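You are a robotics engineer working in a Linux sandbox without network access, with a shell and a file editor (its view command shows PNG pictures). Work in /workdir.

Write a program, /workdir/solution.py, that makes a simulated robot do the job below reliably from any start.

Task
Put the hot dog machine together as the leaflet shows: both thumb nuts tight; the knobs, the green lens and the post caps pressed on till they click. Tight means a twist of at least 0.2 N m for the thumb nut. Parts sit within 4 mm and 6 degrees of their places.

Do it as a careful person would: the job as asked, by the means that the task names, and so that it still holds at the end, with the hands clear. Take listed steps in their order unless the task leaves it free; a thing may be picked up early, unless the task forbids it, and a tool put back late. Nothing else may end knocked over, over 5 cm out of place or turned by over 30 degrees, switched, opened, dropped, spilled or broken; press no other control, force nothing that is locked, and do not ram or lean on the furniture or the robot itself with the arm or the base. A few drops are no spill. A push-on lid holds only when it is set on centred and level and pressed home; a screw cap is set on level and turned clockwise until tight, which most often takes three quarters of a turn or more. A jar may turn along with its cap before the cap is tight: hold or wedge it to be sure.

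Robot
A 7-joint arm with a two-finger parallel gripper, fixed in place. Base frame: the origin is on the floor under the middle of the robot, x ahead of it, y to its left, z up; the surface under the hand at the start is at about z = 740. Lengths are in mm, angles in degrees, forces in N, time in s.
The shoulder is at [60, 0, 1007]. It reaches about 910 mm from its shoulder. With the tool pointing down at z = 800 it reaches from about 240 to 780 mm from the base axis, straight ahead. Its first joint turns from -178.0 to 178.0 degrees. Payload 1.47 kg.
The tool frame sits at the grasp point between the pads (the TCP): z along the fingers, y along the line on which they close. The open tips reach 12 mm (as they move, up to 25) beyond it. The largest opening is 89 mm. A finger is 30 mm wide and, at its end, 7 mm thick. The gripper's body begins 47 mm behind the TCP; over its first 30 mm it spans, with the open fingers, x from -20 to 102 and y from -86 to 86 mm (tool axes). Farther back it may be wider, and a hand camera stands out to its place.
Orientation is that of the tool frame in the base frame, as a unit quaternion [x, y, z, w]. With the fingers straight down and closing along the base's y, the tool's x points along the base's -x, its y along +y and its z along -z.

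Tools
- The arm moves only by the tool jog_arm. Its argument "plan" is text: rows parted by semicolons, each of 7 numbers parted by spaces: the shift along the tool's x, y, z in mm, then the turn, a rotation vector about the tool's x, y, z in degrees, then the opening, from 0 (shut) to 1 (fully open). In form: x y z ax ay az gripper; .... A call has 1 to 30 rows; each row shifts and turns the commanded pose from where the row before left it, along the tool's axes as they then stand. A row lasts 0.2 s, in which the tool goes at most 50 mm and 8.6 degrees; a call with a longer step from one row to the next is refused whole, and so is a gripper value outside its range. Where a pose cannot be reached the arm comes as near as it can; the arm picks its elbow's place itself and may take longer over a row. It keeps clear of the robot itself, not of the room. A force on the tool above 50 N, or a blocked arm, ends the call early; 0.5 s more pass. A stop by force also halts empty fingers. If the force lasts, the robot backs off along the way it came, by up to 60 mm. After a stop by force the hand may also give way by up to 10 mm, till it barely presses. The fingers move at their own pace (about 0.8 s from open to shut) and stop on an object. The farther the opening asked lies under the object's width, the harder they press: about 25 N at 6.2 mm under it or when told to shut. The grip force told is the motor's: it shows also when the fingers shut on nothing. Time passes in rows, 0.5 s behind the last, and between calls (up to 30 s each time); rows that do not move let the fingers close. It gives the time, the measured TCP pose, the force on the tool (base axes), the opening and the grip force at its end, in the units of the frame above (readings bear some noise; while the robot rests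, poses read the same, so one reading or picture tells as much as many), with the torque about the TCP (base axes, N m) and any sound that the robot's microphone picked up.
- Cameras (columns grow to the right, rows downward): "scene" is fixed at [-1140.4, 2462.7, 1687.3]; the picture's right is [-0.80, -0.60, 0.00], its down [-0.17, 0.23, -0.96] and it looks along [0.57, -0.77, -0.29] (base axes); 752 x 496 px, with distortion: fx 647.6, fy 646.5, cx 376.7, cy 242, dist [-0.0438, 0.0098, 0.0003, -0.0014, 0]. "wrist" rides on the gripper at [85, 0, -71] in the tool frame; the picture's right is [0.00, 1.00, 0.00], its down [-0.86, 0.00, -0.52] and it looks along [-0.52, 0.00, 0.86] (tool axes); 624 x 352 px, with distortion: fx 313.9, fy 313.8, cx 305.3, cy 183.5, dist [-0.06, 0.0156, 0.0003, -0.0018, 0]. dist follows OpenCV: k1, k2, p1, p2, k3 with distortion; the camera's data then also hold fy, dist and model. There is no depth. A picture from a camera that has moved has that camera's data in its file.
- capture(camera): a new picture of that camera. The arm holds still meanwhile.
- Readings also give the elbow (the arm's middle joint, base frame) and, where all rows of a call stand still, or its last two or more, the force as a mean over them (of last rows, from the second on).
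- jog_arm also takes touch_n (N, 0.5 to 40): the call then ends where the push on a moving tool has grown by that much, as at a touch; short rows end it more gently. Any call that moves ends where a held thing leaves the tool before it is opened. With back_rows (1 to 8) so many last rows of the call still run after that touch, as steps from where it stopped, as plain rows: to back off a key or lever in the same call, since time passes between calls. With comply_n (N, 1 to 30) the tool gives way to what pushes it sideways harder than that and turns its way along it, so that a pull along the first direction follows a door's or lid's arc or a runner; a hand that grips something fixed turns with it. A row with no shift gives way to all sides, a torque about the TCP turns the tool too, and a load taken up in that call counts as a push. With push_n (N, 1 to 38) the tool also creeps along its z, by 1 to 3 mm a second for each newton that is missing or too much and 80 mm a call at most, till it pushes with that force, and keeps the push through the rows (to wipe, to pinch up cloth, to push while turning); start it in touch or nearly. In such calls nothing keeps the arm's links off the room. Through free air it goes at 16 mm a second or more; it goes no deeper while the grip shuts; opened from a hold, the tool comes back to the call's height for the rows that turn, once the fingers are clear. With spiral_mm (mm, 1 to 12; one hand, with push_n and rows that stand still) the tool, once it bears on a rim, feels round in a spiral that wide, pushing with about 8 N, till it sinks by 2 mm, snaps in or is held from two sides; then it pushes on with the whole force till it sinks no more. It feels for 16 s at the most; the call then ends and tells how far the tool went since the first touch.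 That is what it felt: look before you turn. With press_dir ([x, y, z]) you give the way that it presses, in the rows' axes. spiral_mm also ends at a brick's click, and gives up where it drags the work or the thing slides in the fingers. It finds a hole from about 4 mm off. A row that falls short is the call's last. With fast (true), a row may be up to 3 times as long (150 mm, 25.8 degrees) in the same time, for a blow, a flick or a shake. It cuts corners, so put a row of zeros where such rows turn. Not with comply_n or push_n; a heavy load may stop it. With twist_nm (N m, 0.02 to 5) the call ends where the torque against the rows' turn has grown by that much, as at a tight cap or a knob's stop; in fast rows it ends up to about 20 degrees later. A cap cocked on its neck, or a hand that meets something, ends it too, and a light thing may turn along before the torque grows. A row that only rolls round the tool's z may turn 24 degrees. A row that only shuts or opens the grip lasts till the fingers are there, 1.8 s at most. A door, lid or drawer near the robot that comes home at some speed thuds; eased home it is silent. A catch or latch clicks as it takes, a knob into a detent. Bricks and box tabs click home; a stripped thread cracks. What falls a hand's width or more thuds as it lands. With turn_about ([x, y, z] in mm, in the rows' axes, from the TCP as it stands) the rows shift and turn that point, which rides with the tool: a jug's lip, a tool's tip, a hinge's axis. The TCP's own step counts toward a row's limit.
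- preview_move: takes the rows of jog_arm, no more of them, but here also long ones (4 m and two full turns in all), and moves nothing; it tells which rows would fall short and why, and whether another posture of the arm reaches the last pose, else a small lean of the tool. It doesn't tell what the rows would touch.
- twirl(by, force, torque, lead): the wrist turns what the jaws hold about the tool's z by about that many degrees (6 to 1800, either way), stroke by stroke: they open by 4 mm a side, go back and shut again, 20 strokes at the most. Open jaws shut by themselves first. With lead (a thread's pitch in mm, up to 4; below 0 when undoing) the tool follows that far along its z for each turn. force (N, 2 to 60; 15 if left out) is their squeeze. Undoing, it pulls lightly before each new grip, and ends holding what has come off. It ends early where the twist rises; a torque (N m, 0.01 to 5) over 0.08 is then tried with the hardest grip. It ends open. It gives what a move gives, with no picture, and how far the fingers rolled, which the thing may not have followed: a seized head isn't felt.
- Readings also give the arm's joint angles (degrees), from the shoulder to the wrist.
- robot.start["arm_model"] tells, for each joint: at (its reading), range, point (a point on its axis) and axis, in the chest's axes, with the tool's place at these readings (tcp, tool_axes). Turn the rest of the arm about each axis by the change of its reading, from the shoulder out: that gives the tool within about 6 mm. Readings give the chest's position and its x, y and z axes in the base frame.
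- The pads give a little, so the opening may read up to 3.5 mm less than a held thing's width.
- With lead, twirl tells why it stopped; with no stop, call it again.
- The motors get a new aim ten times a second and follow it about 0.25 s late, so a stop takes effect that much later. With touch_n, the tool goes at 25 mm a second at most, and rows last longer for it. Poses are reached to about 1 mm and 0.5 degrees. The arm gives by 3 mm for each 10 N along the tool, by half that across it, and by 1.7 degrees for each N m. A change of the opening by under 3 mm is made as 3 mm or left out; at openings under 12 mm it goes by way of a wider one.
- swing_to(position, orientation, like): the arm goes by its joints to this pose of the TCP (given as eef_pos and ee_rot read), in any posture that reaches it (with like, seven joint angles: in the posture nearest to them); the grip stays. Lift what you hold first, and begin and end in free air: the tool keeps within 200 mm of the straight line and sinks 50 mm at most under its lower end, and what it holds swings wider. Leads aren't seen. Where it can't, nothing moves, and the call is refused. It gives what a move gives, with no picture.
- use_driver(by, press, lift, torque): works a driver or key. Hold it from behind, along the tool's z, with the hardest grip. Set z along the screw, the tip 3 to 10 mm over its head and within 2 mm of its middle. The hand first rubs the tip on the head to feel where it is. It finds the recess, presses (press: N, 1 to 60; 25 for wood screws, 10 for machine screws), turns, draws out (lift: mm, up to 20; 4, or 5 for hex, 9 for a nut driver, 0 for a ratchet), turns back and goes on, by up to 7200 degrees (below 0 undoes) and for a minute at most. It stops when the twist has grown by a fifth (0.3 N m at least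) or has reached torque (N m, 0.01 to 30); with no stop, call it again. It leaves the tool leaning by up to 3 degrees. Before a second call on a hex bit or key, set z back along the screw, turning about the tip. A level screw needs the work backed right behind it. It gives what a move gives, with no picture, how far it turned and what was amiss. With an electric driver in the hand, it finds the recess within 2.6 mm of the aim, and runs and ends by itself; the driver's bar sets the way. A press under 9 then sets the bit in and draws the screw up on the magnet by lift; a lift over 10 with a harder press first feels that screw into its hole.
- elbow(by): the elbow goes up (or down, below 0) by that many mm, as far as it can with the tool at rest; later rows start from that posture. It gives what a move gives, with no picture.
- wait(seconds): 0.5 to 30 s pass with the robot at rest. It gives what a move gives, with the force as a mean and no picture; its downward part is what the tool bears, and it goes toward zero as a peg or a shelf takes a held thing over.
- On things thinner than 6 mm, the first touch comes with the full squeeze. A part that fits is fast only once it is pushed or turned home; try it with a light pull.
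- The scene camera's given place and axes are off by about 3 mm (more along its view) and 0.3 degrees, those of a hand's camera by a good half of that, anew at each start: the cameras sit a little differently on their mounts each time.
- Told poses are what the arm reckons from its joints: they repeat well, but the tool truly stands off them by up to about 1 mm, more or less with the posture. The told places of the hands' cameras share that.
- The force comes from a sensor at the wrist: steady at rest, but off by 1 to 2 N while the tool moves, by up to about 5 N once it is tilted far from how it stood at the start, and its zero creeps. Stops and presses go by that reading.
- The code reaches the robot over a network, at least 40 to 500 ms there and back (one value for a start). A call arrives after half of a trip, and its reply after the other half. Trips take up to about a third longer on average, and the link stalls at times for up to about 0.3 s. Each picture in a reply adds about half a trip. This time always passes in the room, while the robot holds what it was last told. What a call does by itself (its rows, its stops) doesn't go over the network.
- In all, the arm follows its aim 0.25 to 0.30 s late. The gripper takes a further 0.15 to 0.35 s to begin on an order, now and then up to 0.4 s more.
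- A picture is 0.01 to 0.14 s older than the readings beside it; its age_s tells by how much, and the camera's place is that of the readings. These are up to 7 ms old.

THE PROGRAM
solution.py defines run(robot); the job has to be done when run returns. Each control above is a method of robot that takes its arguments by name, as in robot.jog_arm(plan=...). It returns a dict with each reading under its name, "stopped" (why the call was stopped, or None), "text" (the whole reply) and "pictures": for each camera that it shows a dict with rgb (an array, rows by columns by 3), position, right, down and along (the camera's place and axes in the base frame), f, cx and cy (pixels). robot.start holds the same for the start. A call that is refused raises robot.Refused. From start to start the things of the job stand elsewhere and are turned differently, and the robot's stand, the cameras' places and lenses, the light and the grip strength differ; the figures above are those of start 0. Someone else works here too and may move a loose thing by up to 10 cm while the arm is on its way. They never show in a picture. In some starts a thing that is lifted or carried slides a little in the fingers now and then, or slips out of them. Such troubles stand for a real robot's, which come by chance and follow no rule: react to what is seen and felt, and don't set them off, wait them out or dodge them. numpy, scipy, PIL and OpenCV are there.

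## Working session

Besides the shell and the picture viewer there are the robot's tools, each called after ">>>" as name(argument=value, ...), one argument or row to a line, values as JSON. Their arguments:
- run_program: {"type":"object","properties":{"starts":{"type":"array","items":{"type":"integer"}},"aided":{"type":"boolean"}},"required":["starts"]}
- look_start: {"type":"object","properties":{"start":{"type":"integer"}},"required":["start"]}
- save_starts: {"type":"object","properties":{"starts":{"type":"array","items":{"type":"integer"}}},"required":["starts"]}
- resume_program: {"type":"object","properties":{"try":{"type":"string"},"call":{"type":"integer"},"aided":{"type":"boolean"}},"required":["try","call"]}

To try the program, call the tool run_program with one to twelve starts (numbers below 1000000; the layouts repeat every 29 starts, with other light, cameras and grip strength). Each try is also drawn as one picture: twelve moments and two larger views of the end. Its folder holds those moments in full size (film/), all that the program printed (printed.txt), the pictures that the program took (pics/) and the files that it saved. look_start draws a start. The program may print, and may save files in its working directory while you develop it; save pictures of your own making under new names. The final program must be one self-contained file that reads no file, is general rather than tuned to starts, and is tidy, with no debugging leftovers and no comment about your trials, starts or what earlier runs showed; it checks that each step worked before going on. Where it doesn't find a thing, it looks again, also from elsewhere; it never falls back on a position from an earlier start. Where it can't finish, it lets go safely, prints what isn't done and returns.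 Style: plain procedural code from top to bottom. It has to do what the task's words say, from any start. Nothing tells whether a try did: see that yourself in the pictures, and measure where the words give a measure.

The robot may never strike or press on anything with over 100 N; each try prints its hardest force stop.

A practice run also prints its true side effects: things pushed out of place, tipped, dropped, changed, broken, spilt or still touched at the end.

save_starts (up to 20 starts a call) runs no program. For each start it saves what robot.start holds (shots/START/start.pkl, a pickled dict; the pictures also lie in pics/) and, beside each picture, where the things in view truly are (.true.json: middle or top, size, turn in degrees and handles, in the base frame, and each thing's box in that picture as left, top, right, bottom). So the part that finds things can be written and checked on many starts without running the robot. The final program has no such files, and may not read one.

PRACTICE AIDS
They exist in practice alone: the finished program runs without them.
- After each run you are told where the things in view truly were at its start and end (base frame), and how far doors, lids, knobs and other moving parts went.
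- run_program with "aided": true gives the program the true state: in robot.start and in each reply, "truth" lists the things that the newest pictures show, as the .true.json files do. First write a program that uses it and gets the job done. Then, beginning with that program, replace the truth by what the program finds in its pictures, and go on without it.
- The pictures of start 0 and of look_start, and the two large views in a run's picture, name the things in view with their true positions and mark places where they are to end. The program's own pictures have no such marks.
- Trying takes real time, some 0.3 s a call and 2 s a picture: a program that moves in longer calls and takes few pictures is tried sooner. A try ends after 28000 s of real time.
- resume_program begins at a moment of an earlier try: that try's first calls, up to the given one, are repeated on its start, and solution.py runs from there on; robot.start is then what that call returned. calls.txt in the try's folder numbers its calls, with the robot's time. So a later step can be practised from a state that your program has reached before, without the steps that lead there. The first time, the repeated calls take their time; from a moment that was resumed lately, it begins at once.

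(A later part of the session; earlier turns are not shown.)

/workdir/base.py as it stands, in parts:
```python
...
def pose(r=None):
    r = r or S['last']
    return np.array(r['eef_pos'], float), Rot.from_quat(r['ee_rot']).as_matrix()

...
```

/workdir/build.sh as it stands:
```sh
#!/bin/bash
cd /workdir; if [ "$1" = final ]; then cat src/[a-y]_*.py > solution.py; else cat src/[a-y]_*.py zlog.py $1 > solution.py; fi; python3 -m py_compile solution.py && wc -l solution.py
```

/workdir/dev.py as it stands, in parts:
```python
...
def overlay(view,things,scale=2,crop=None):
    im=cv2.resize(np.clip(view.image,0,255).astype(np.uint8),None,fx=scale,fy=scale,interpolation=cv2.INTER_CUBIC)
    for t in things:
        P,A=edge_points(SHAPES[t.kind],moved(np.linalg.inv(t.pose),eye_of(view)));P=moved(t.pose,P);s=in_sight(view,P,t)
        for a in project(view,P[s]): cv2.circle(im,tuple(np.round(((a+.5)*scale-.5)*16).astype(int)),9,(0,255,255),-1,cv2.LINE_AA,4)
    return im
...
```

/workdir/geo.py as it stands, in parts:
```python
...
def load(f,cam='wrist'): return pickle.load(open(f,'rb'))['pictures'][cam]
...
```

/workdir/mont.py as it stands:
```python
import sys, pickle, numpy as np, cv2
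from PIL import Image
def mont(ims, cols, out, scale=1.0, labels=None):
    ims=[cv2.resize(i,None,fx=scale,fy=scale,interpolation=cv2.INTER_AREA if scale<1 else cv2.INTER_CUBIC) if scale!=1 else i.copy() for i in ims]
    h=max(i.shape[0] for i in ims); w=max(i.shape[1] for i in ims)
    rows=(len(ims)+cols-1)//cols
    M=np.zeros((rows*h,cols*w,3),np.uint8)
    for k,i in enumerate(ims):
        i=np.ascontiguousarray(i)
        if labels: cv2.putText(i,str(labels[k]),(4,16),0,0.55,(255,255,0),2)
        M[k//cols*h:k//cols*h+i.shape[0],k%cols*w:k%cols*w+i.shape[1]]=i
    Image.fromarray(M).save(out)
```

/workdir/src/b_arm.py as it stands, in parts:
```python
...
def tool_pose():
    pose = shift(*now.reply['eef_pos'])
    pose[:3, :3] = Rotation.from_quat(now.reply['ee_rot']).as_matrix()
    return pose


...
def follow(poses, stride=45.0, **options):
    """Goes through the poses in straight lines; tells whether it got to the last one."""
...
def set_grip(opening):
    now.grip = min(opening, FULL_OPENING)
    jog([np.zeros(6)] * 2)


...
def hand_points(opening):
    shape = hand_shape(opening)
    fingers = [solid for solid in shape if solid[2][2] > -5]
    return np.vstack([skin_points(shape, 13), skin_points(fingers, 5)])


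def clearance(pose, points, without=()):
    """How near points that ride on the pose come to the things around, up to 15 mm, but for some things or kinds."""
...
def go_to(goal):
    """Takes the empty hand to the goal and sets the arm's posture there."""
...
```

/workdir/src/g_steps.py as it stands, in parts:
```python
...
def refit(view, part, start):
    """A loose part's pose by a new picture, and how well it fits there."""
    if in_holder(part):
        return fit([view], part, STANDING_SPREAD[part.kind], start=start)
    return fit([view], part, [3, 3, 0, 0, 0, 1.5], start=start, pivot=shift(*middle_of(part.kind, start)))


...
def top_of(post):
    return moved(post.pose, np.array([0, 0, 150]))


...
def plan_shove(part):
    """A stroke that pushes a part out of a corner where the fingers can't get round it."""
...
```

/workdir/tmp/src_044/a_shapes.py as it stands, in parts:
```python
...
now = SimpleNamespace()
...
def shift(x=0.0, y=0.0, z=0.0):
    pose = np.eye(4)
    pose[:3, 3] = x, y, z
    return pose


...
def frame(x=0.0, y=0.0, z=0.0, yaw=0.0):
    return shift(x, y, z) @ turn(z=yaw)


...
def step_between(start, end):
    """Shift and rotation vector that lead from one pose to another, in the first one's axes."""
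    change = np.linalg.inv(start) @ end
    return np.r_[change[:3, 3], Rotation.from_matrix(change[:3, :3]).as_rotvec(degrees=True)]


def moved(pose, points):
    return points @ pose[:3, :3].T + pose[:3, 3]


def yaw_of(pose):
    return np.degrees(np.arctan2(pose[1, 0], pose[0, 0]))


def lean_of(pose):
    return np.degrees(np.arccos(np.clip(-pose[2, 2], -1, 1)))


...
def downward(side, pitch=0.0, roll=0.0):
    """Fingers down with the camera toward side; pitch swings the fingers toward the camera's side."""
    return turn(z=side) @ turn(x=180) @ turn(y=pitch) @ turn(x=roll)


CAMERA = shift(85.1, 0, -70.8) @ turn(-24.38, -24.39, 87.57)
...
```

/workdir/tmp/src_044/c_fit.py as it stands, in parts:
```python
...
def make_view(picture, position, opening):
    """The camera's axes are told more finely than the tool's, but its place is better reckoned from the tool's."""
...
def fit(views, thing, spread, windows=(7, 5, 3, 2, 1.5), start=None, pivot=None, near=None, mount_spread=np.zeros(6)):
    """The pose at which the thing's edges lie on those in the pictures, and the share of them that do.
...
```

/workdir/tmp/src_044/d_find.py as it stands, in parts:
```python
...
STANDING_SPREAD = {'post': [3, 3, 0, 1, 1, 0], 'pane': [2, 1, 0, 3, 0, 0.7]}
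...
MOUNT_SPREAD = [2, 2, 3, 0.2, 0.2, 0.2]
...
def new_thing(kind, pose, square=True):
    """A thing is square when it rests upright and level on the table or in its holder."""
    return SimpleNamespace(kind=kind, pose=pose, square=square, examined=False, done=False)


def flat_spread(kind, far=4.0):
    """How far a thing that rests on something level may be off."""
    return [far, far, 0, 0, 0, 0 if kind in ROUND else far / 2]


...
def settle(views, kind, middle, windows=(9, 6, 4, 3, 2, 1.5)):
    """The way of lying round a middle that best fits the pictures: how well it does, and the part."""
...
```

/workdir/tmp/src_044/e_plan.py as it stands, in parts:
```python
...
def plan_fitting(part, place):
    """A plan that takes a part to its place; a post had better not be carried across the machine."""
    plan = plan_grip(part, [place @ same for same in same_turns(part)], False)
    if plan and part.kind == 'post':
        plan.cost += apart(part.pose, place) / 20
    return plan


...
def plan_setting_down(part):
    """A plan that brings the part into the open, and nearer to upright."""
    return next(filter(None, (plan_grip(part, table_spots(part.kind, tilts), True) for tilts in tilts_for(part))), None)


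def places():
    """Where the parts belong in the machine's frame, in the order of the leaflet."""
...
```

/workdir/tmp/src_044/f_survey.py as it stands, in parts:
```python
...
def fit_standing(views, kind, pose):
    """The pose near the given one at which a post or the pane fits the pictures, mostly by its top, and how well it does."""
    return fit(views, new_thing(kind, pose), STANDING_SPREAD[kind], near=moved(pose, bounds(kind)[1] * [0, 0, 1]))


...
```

View /workdir/tmp/a.png

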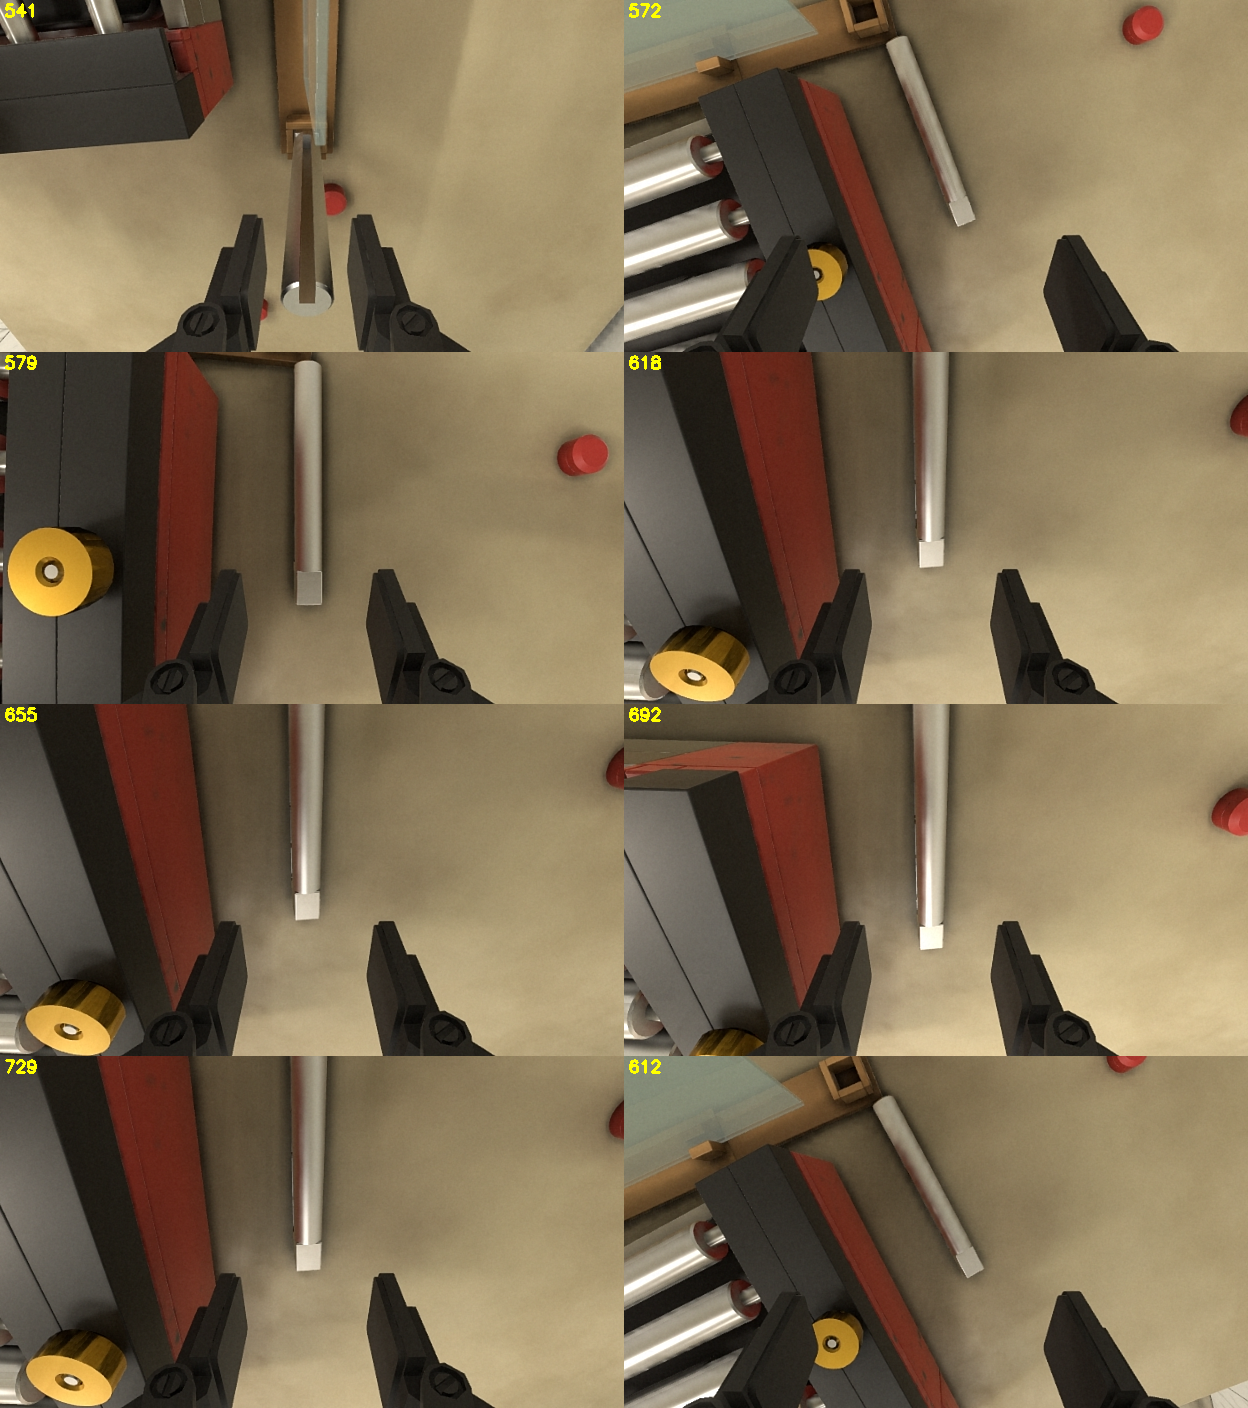

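View /workdir/tmp/b.png

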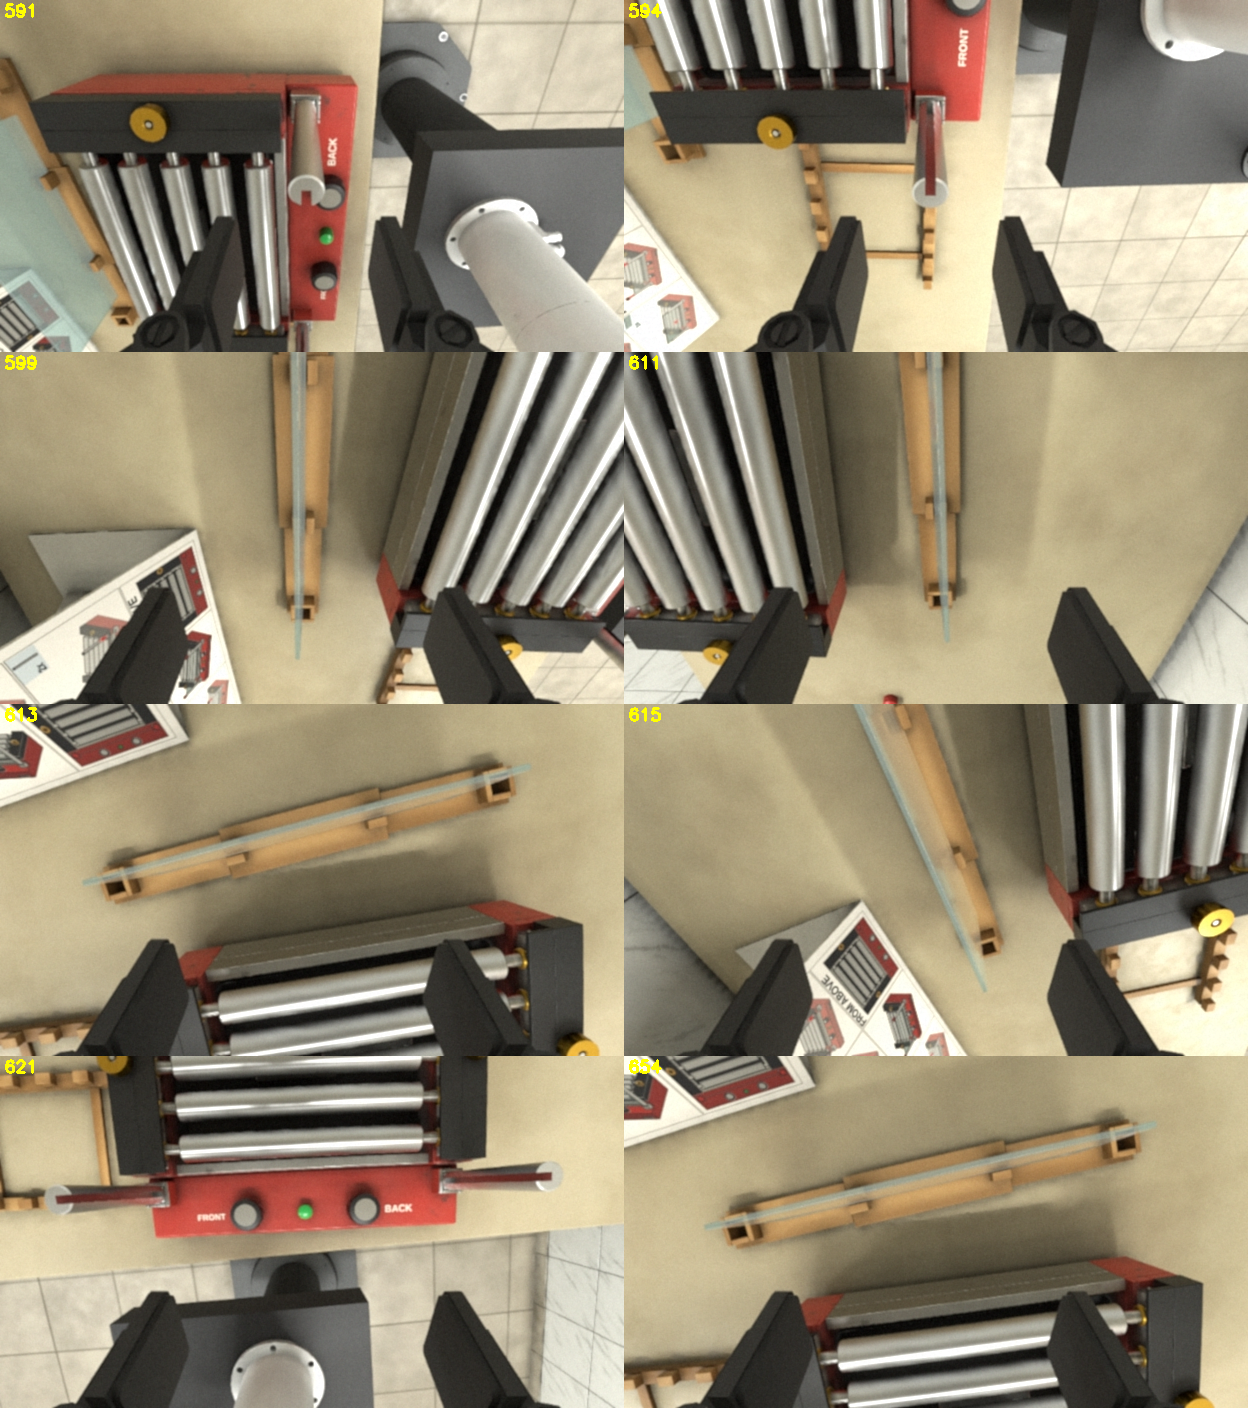

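```bash
cd /workdir; export OMP_NUM_THREADS=1; cat >> dev.py <<'E'
def pic_view(run,i,opening=89.0):
    from PIL import Image
    d=json.load(open('/workdir/runs/%s/pics/%03d_wrist.json'%(run,i)));d['rgb']=np.array(Image.open('/workdir/runs/%s/pics/%03d_wrist.png'%(run,i)).convert('RGB'))
    R=Rotation.from_matrix(np.array([d['right'],d['down'],d['along']]).T@CAMERA[:3,:3].T).as_matrix()
    v=make_view(d,np.array(d['position'])-R@CAMERA[:3,3],opening);v.n=i;return v
def pic_ids(run): return sorted(int(os.path.basename(f).split('_')[0]) for f in glob.glob('/workdir/runs/%s/pics/*_wrist.json'%run))
E
cat > tmp/r273.py <<'E'
from dev import *
import dev
run='052_start273';ids=pic_ids(run);print(ids[:24])
V=[pic_view(run,i) for i in ids[3:19]]
now.things=[new_thing('stand',frame(60,0,740))];now.machine=new_thing('machine',frame(399,-63,740,-92.5)@shift(y=32.5));now.things.append(now.machine)
for k in range(2): now.machine.pose,q=fit(V,now.machine,flat_spread('machine'),(5,4,3,2,1.5,1.5),mount_spread=MOUNT_SPREAD)
print(q,step_between(np.eye(4),now.mount))
H=new_thing('holder',frame(624,-46.5,740,93));now.things.append(H)
H.pose,q=fit(V,H,flat_spread('holder'));print('holder',H.pose[:3,3],yaw_of(H.pose),q)
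P=new_thing('pane',H.pose@frame(z=8));P.pose,q=fit(V[:9],P,STANDING_SPREAD['pane']);print('pane survey',step_between(H.pose@frame(z=8),P.pose),q)
now.things.append(P)
v=pic_view(run,599);p,q=refit(v,P,P.pose);print('confirm',step_between(P.pose,p),q)
ims=[overlay(v,[new_thing('pane',p)],1.5)]
now.things.pop()
for tri in ((611,613,615),(652,654,656),(676,678,680)):
    W=[pic_view(run,i) for i in tri];p,q=fit_standing(W,'pane',H.pose@frame(z=8));print(tri,step_between(H.pose@frame(z=8),p),q,[round(fit_standing([w],'pane',p)[1],2) for w in W])
    if tri[0]==611: ims+=[overlay(w,[new_thing('pane',p)],1.5) for w in W]
W=[pic_view(run,i) for i in (619,621,624)];print('machine slot',fit_standing(W,'pane',now.machine.pose@frame(0,-113,81))[1])
mont(ims,2,'/workdir/tmp/a.png',0.8)
E
PYTHONPATH=. python3 tmp/r273.py; grep -h "fit refit pane\|fit_standing pane" runs/04[24]*/notes.txt | awk '{print $4,$NF}' | tr '\n' ' '
```

```text
refit q0.55 refit q0.98 refit q0.53 refit q0.41 refit q1.00 refit q0.94 refit q0.45 refit q0.46 refit q0.99 refit q0.81 refit q1.00 refit q0.94 refit q0.71 refit q0.90 refit q0.91 refit q0.87 refit q0.41 refit q0.44 refit q0.76 refit q0.52 refit q1.00 refit q0.91 refit q0.71 refit q0.79 refit q0.99 refit q0.94 refit q0.96 refit q0.89 refit q1.00 refit q0.95 refit q1.00 refit q0.95 refit q0.50 refit q0.90 refit q1.00 refit q0.96 refit q1.00 refit q0.92 refit q0.55 refit q0.88 refit q0.98 refit q0.90 refit q0.50 refit q0.48 refit q0.61 refit q0.42 refit q0.81 refit q0.77 Traceback (most recent call last):
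  File "/workdir/tmp/r273.py", line 1, in <module>
    from dev import *
  File "/workdir/dev.py", line 3, in <module>
    for _f in sorted(glob.glob('/workdir/src/[a-y]_*.py')): exec(compile(open(_f).read(),_f,'exec'))
                                                            ~~~~^^^^^^^^^^^^^^^^^^^^^^^^^^^^^^^^^^^^
  File "/workdir/src/a_shapes.py", line 9, in <module>
    import cv2
ModuleNotFoundError: No module named 'cv2'
```

View /workdir/tmp/a.png

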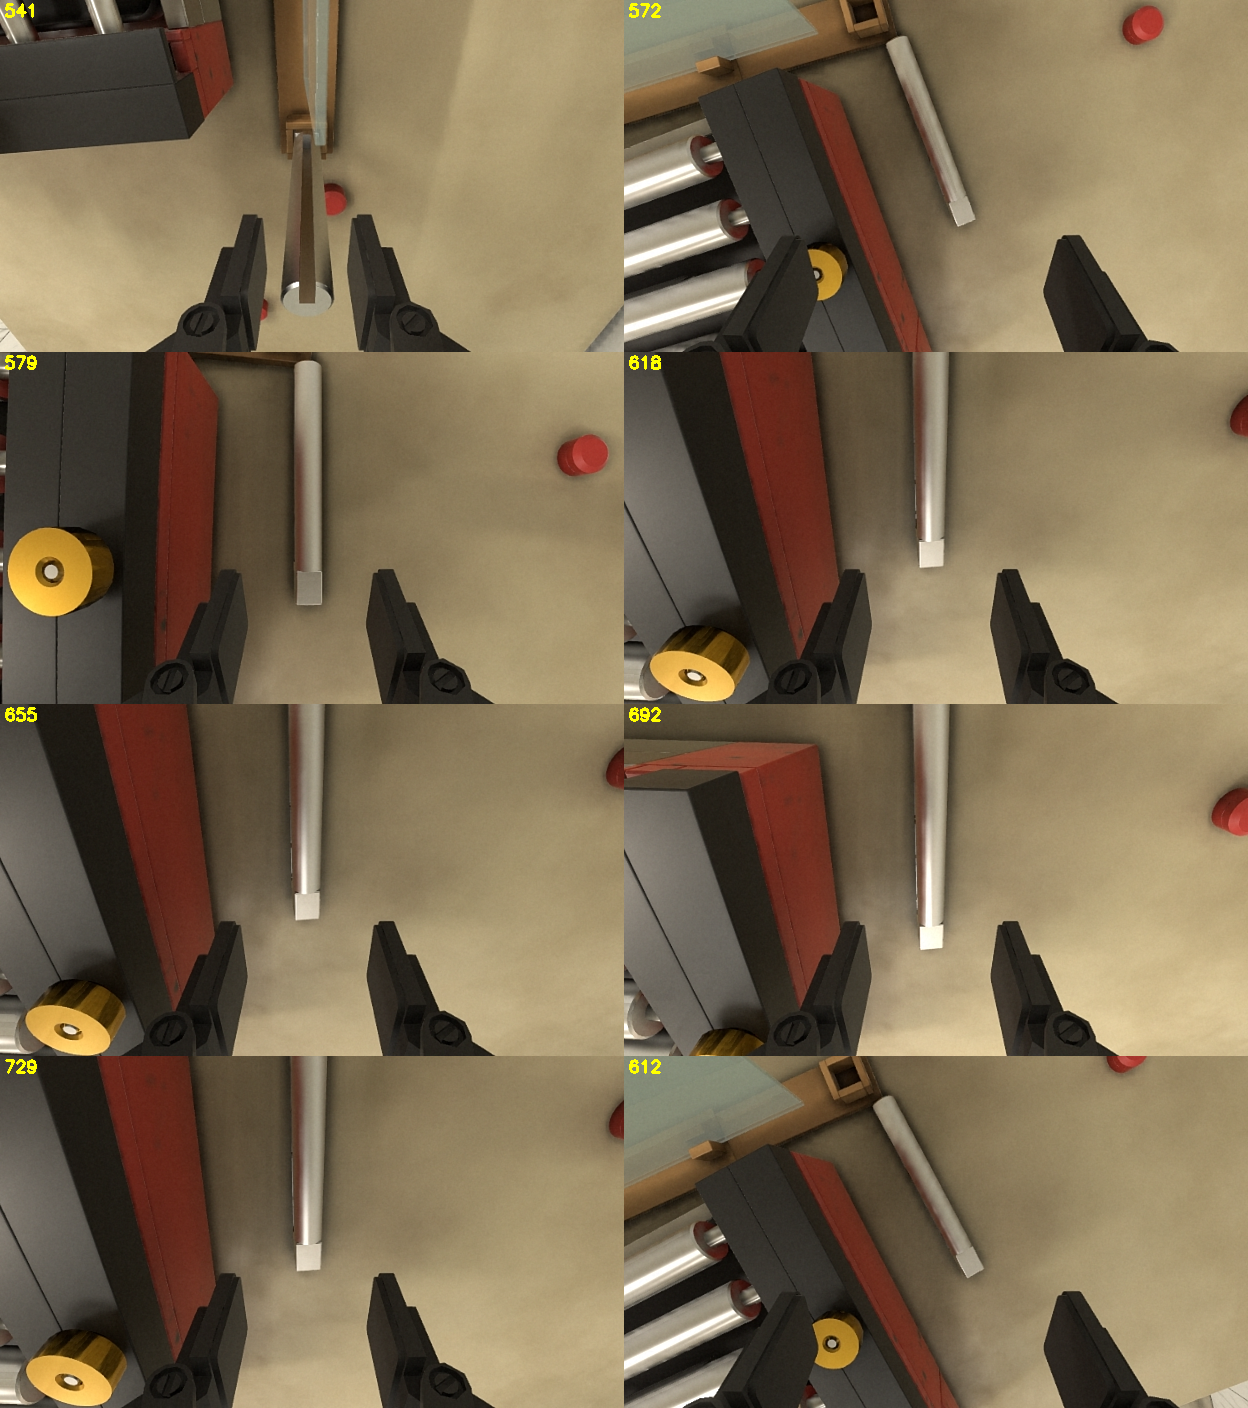

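```bash
cd /workdir; export OMP_NUM_THREADS=1; cat > py.sh <<'E'
#!/bin/bash
cd /workdir; export OMP_NUM_THREADS=1; f=$1; shift; python3 -c "import sys;exec(open('$f').read())" "$@"
E
chmod +x py.sh; ./py.sh tmp/r273.py; grep -c "cramped" src/g_steps.py; grep -n "bends" src/b_arm.py | head -3
```

```text
[0, 3, 6, 10, 12, 15, 18, 21, 23, 26, 28, 31, 36, 40, 44, 48, 52, 56, 60, 64, 69, 87, 89, 94]
0.6929594361550574 [-1.79 -0.34  2.59 -0.27  0.41 -0.37]
holder [625.79 -47.01 740.  ] 92.43105201859643 0.49037227214377405
pane survey [ 0.18 -0.17  0.    0.41  0.    0.09] 0.556283731688512
confirm [ 0.   -0.03  0.    0.28  0.    0.05] 0.4619289340101523
(611, 613, 615) [-0.2  -0.7   0.    0.14  0.    0.09] 0.5976381717072026 [np.float64(0.64), np.float64(0.61), np.float64(0.55)]
(652, 654, 656) [-0.1  -0.62  0.    0.25  0.    0.04] 0.5053608026213958 [np.float64(0.55), np.float64(0.63), np.float64(0.55)]
(676, 678, 680) [-0.12 -0.59  0.    0.21  0.    0.11] 0.5584813271357931 [np.float64(0.67), np.float64(0.58), np.float64(0.55)]
machine slot 0.27714376993325657
3
105:def swing(goal, bends=(0, 90, 90)):
107:    like = [float(angle) for angle in (bearing(goal[:3, 3]), bends[0], 0, bends[1], 0, bends[2], -wrist_roll(goal))]
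```

View /workdir/tmp/a.png

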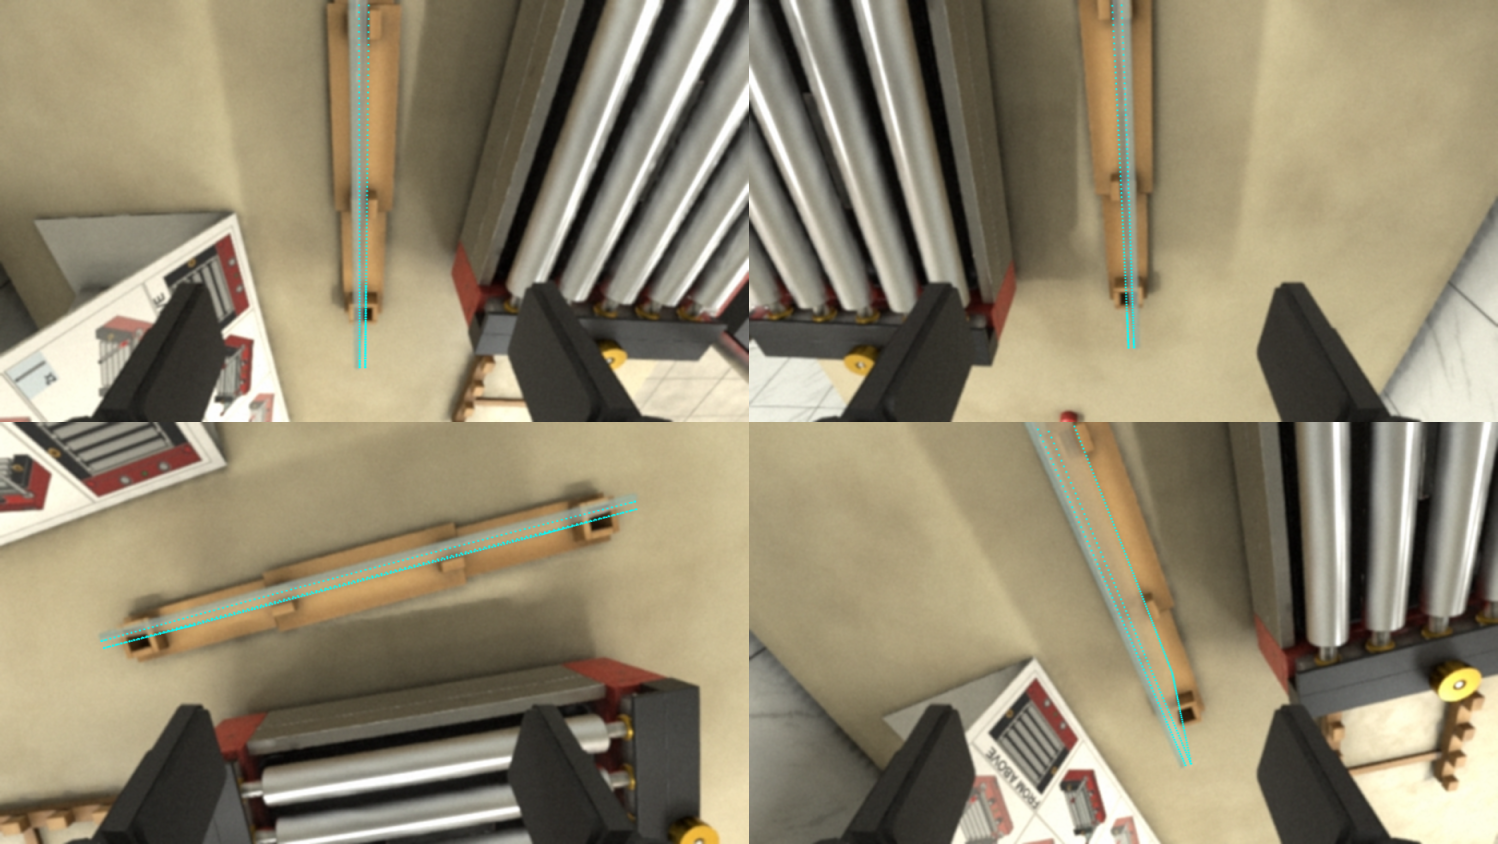

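```bash
cd /workdir; cat > tmp/r274.py <<'E'
from dev import *
run='052_start274';ids=pic_ids(run)
V=[pic_view(run,i) for i in ids[3:19]]
now.things=[new_thing('stand',frame(60,0,740))];now.machine=new_thing('machine',frame(419,102,740,-86)@shift(y=32.5));now.things.append(now.machine)
for k in range(2): now.machine.pose,q=fit(V,now.machine,flat_spread('machine'),(5,4,3,2,1.5,1.5),mount_spread=MOUNT_SPREAD)
print(q,step_between(np.eye(4),now.mount),now.machine.pose[:3,3],yaw_of(now.machine.pose))
now.table_colour=np.median(V[3].image[:100],(0,1));now.ahead=4
for k,p in places()[:16]: t=new_thing(k,now.machine.pose@p);t.done=True;now.things.append(t)
H=new_thing('holder',frame(607,99,740,90));now.things.append(H);H.pose,q=fit(V,H,flat_spread('holder'))
now.things+=[new_thing('pane',H.pose@frame(z=8)),new_thing('cap',frame(629,-149,740))]
W=[pic_view(run,i) for i in (607,612,615)]
q,P=settle(W,'post',frame(512,-114,749,7));print(q,P.pose[:3,3],moved(np.linalg.inv(now.machine.pose),np.array([P.pose[:3,3],top_of(P)])),P.square)
P.examined=True;now.things.append(P)
now.outline=cv2.convexHull(np.array([[300,-500],[750,-500],[750,700],[300,700]],np.float32));now.free_patch=frame(387,-176,740,-2)
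if __name__=='__main__' and len(sys.argv)<2:
  for i in (579,618,655,692,729,765,802,839,876,912,950,988):
    if i not in ids: continue
    v=pic_view(run,i,50);g=v.tool@shift(z=60)
    print(i,'tool in machine',moved(np.linalg.inv(now.machine.pose),g[:3,3]),'lean %.0f'%lean_of(g),'y-axis',(np.linalg.inv(now.machine.pose)@g)[:3,1],[[round(clearance(shift(z=z)@g,hand_points(o),[P]),1) for z in (0,17,34,50)] for o in (22.4,25,34)])
  for d in (0,2,5):
    now.daring=d
    for pl in (plan_fitting(P,now.machine.pose@places()[16][1]),plan_setting_down(P)):
        if pl: g=P.pose@pl.pick;print(d,'cost %.1f'%pl.cost,pl.opening,moved(np.linalg.inv(now.machine.pose),g[:3,3]),'lean %.0f'%lean_of(g),clearance(g,hand_points(pl.opening),[P]))
        else: print(d,None)
  s=plan_shove(P);print('shove',s and (s[0],s[1][:3,3],s[2]))
E
./py.sh tmp/r274.py; python3 - <<'E'
import json,glob
fs=sorted(glob.glob('/workdir/runs/052_start274/pics/*_wrist.json'),key=lambda f:int(f.split('/')[-1].split('_')[0]))
print([(int(f.split('/')[-1].split('_')[0]),json.load(open(f))['position']) for f in fs if int(f.split('/')[-1].split('_')[0])>560 and json.load(open(f))['position'][2]<960])
E
```

```text
0.8554009575104727 [-1.07  0.3  -1.68  0.11  0.1   0.06] [450.43 105.52 740.  ] -85.57099083733661
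0.0023563048051340172 [ 436.66 -123.02  749.  ] [[226.79 -31.38   9.  ]
 [219.61 118.45   9.  ]] False
579 tool in machine [224.29   6.71  50.92] lean 30 y-axis [ 1.    0.05 -0.  ] [[np.float64(4.1), np.float64(5.0), np.float64(9.2), 15.0], [np.float64(4.1), np.float64(5.0), np.float64(7.9), np.float64(14.8)], [np.float64(1.1), np.float64(2.1), np.float64(3.6), np.float64(10.7)]]
618 tool in machine [225.29   4.72  47.93] lean 0 y-axis [ 1.    0.05 -0.  ] [[np.float64(3.9), np.float64(5.7), np.float64(9.2), 15.0], [np.float64(3.9), np.float64(5.7), np.float64(9.2), 15.0], [np.float64(0.9), np.float64(2.1), np.float64(4.8), np.float64(10.8)]]
655 tool in machine [225.31   4.68  47.76] lean 0 y-axis [ 1.    0.05 -0.  ] [[np.float64(3.8), np.float64(5.4), np.float64(9.0), 15.0], [np.float64(3.8), np.float64(5.4), np.float64(9.0), 15.0], [np.float64(0.9), np.float64(2.1), np.float64(4.7), np.float64(10.7)]]
692 tool in machine [223.96  29.48  47.46] lean 0 y-axis [ 1.    0.05 -0.  ] [[np.float64(2.5), np.float64(4.3), np.float64(9.0), 15.0], [np.float64(2.5), np.float64(4.3), np.float64(9.0), 15.0], [np.float64(-0.5), np.float64(0.7), np.float64(6.7), np.float64(12.2)]]
729 tool in machine [224.71   3.91  47.63] lean 0 y-axis [ 1.    0.05 -0.  ] [[np.float64(3.3), np.float64(5.0), np.float64(8.5), 15.0], [np.float64(3.3), np.float64(5.0), np.float64(8.5), np.float64(14.6)], [np.float64(0.3), np.float64(1.5), np.float64(4.4), np.float64(10.3)]]
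765 tool in machine [265.38   5.08 252.18] lean 0 y-axis [-0.67 -0.74  0.  ] [[15.0, 15.0, 15.0, 15.0], [15.0, 15.0, 15.0, 15.0], [15.0, 15.0, 15.0, 15.0]]
802 tool in machine [197.2   27.31 257.21] lean 22 y-axis [ 0.55 -0.84 -0.  ] [[15.0, 15.0, 15.0, 15.0], [15.0, 15.0, 15.0, 15.0], [15.0, 15.0, 15.0, 15.0]]
839 tool in machine [252.75  -5.14 252.06] lean 0 y-axis [-0.86 -0.52  0.  ] [[15.0, 15.0, 15.0, 15.0], [15.0, 15.0, 15.0, 15.0], [15.0, 15.0, 15.0, 15.0]]
876 tool in machine [210.13  16.1  257.59] lean 22 y-axis [ 0.91 -0.41 -0.  ] [[15.0, 15.0, 15.0, 15.0], [15.0, 15.0, 15.0, 15.0], [15.0, 15.0, 15.0, 15.0]]
912 tool in machine [-177.13  159.13  213.41] lean 0 y-axis [ 0.71 -0.7   0.  ] [[15.0, 15.0, 15.0, 15.0], [15.0, 15.0, 15.0, 15.0], [15.0, 15.0, 15.0, 15.0]]
950 tool in machine [-177.76  160.65  213.35] lean 0 y-axis [ 0.55 -0.84  0.  ] [[15.0, 15.0, 15.0, 15.0], [15.0, 15.0, 15.0, 15.0], [15.0, 15.0, 15.0, 15.0]]
988 tool in machine [-177.22  160.15  213.35] lean 0 y-axis [ 0.63 -0.77  0.  ] [[15.0, 15.0, 15.0, 15.0], [15.0, 15.0, 15.0, 15.0], [15.0, 15.0, 15.0, 15.0]]
0 None
0 cost 11.2 28 [224.4   18.56  27.3 ] lean 0 2.0432542501621214
2 None
2 cost 17.8 28 [225.07   4.58  27.3 ] lean 0 2.713971631365496
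5 None
5 cost 23.1 28 [225.07   4.58  28.6 ] lean 0 2.713971631365496
shove (np.float64(-19.01385761526076), array([504.92, -90.71, 771.72]), array([ 11.91, -44.43,   0.  ]))
[(579, [483.5, -116.9, 946.7]), (618, [556.6, -108.6, 919.0]), (655, [556.9, -108.4, 918.6]), (692, [581.5, -105.0, 918.3]), (729, [556.2, -107.9, 918.4]), (754, [556.7, -107.4, 918.3]), (785, [569.5, -105.8, 920.1]), (825, [387.9, -129.1, 918.9]), (862, [569.9, -105.7, 919.8]), (891, [561.3, -107.4, 918.9]), (924, [570.8, -106.6, 918.3]), (962, [590.8, -103.8, 918.3]), (1002, [388.5, -129.7, 919.0]), (1043, [591.2, -103.9, 918.6]), (1081, [387.8, -128.4, 918.7])]
```

```bash
cd /workdir; cat > tmp/hand_extra.py <<'E'
def run(robot):
    now.robot, now.reply, now.grip, now.clicked, now.chance = robot, robot.start, 89, False, np.random.default_rng(0)
    now.aim, now.held, now.target, now.daring = tool_pose(), None, None, 0
    now.things=[];out=open('hand.txt','w')
    def say(*a): print(*a,file=out,flush=True)
    Y=-545
    for side,ops in ((-90,(0,14,28,45,89)),(180,(28,)),(0,(28,))):
        A=downward(side);x0=110 if side!=0 else 90
        follow([shift(z=950-now.aim[2,3])@now.aim]);go_to(shift(x0,Y,950)@A)
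        for op in ops:
            follow([shift(x0,Y,790)@A]);set_grip(op);res=[];x=x0
            depths=(-8,5,20,30,40,46,52,58,64,70,80,95,115,135) if side==-90 else (-8,20,40,50,60,70,80,95,115,135)
            for depth in depths:
                follow([shift(x,Y,740-depth)@A],20)
                if depth==depths[0]:
                    follow([shift(320,Y,740-depth)@A],5,touch_n=3);x=tool_pose()[0,3]-8;follow([shift(x,Y,740-depth)@A]);
                hit=not follow([shift(x+70,Y,740-depth)@A],1.5,touch_n=2.5)
                p=tool_pose();res.append((round(740-p[2,3]),round(p[0,3],1),round(now.reply['contact_force'][0]),hit))
                x=p[0,3]-(26 if side!=0 else 75);follow([shift(x,Y,740-depth)@A],15)
            say(side,op,now.reply['opening'],' '.join('%d:%.1f(%d)%s'%(a,b,c,'' if h else '?') for a,b,c,h in res))
            follow([shift(x0,Y,now.aim[2,3])@A],20)
    follow([shift(z=950-now.aim[2,3])@now.aim])
E
./build.sh tmp/hand_extra.py
```

```text
1784 solution.py
```

>>> run_program(
  starts=[269],
)

```text
start 269: the program ran to its end; ended at 708 s after 324 calls; force stops 0; side effects: none; picture: runs/053_start269/film.png
truly, at the start (base frame, mm): hot dog machine middle [422.0, 62.0, 800.0], turned -90.0 degrees; grease tray middle [401.0, -230.0, 753.0], turned 0.0 degrees; steel roller middle [435.0, 457.0, 764.0], turned 0.0 degrees; steel roller middle [435.0, 415.0, 764.0], turned 0.0 degrees; steel roller middle [435.0, 371.0, 764.0], turned 0.0 degrees; steel roller middle [435.0, 325.0, 764.0], turned 0.0 degrees; steel roller middle [435.0, 281.0, 764.0], turned 0.0 degrees; bearing strip middle [413.0, 522.0, 754.0], turned -97.0 degrees; bearing cover middle [381.0, -365.0, 751.0], turned -97.0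 degrees; guard post middle [609.0, 218.0, 823.0], turned 89.0 degrees; bearing strip middle [486.0, 589.0, 754.0], turned -86.0 degrees; bearing cover middle [415.0, -466.0, 751.0], turned -93.0 degrees; guard post middle [600.0, -156.0, 823.0], turned -91.0 degrees; guard pane middle [607.0, 31.0, 804.0], turned -91.0 degrees; thumb nut middle [739.0, -205.0, 747.0], turned 33.0 degrees; heat knob middle [670.0, 110.0, 750.0], turned 168.0 degrees
truly, at the end (base frame, mm): hot dog machine middle [422.0, 62.0, 800.0], turned -90.0 degrees; grease tray middle [401.0, -230.0, 753.0], turned 0.0 degrees; steel roller middle [435.0, 457.0, 764.0], turned 0.0 degrees; steel roller middle [435.0, 415.0, 764.0], turned 0.0 degrees; steel roller middle [435.0, 371.0, 764.0], turned 0.0 degrees; steel roller middle [435.0, 325.0, 764.0], turned 0.0 degrees; steel roller middle [435.0, 281.0, 764.0], turned 0.0 degrees; bearing strip middle [413.0, 522.0, 754.0], turned -97.0 degrees; bearing cover middle [381.0, -365.0, 751.0], turned -97.0 degrees; guard post middle [609.0, 218.0, 823.0], turned 89.0 degrees; bearing strip middle [486.0, 589.0, 754.0], turned -86.0 degrees; bearing cover middle [415.0, -466.0, 751.0], turned -93.0 degrees; guard post middle [600.0, -156.0, 823.0], turned -91.0 degrees; guard pane middle [607.0, 31.0, 804.0], turned -91.0 degrees
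```

```bash
cd /workdir; cat runs/053_start269/hand.txt; tail -3 runs/053_start269/printed.txt
```

```text
-90 0 0.0 -8:221.4(-1) 5:221.2(-1) 20:217.4(0) 30:207.4(0) 41:183.0(-1) 46:182.6(-1) 52:182.3(-1) 58:182.9(-1) 64:182.3(-1) 70:183.0(-1) 80:183.1(-1) 95:183.1(-1) 115:184.5(-1) 135:186.6(-1)
-90 14 14.0 -8:213.3(-1) 5:213.3(-1) 20:209.1(-1) 30:198.6(-1) 40:176.5(-1) 47:175.1(-1) 51:175.5(-1) 58:175.4(-1) 64:175.4(-1) 70:175.4(-1) 80:178.6(-1) 95:183.2(-1) 116:184.7(-1) 135:186.4(-1)
-90 28 28.0 -8:206.3(-1) 5:206.3(-1) 20:202.1(-1) 30:192.0(-1) 40:174.3(0) 47:169.2(-1) 52:169.2(-1) 58:169.6(-1) 64:169.5(-1) 70:169.4(-1) 80:172.4(-1) 95:180.4(-1) 115:184.2(-1) 135:186.9(-1)
-90 45 44.8 -8:197.8(-1) 5:197.8(-1) 20:194.4(0) 29:185.5(0) 40:172.5(0) 46:163.5(-1) 52:162.7(-1) 58:162.8(-1) 64:162.3(-1) 70:162.9(-1) 80:163.7(-1) 95:174.2(-1) 115:185.1(-1) 135:186.4(0)
-90 89 88.8 -8:183.8(-2) 5:175.9(-1) 20:175.9(-1) 29:174.8(0) 40:163.8(0) 46:158.4(-1) 52:155.3(-1) 58:152.6(-1) 64:149.5(-1) 70:147.4(-1) 80:148.5(-1) 95:147.9(-1) 117:182.8(0) 134:187.0(0)
180 28 28.0 -8:219.4(-1) 20:218.6(-1) 41:218.4(-1) 49:216.4(-1) 60:212.6(0) 70:210.3(-1) 80:209.3(-1) 83:187.5(0) 116:179.3(-1) 135:179.5(-1)
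0 28 28.0 -8:219.3(-1) 20:214.9(0)? 40:211.3(0)? 50:206.7(-1) 60:201.5(0)? 69:135.9(0) 81:129.4(-1) 95:124.9(0)? 115:120.2(0)? 135:116.8(-1)?
```

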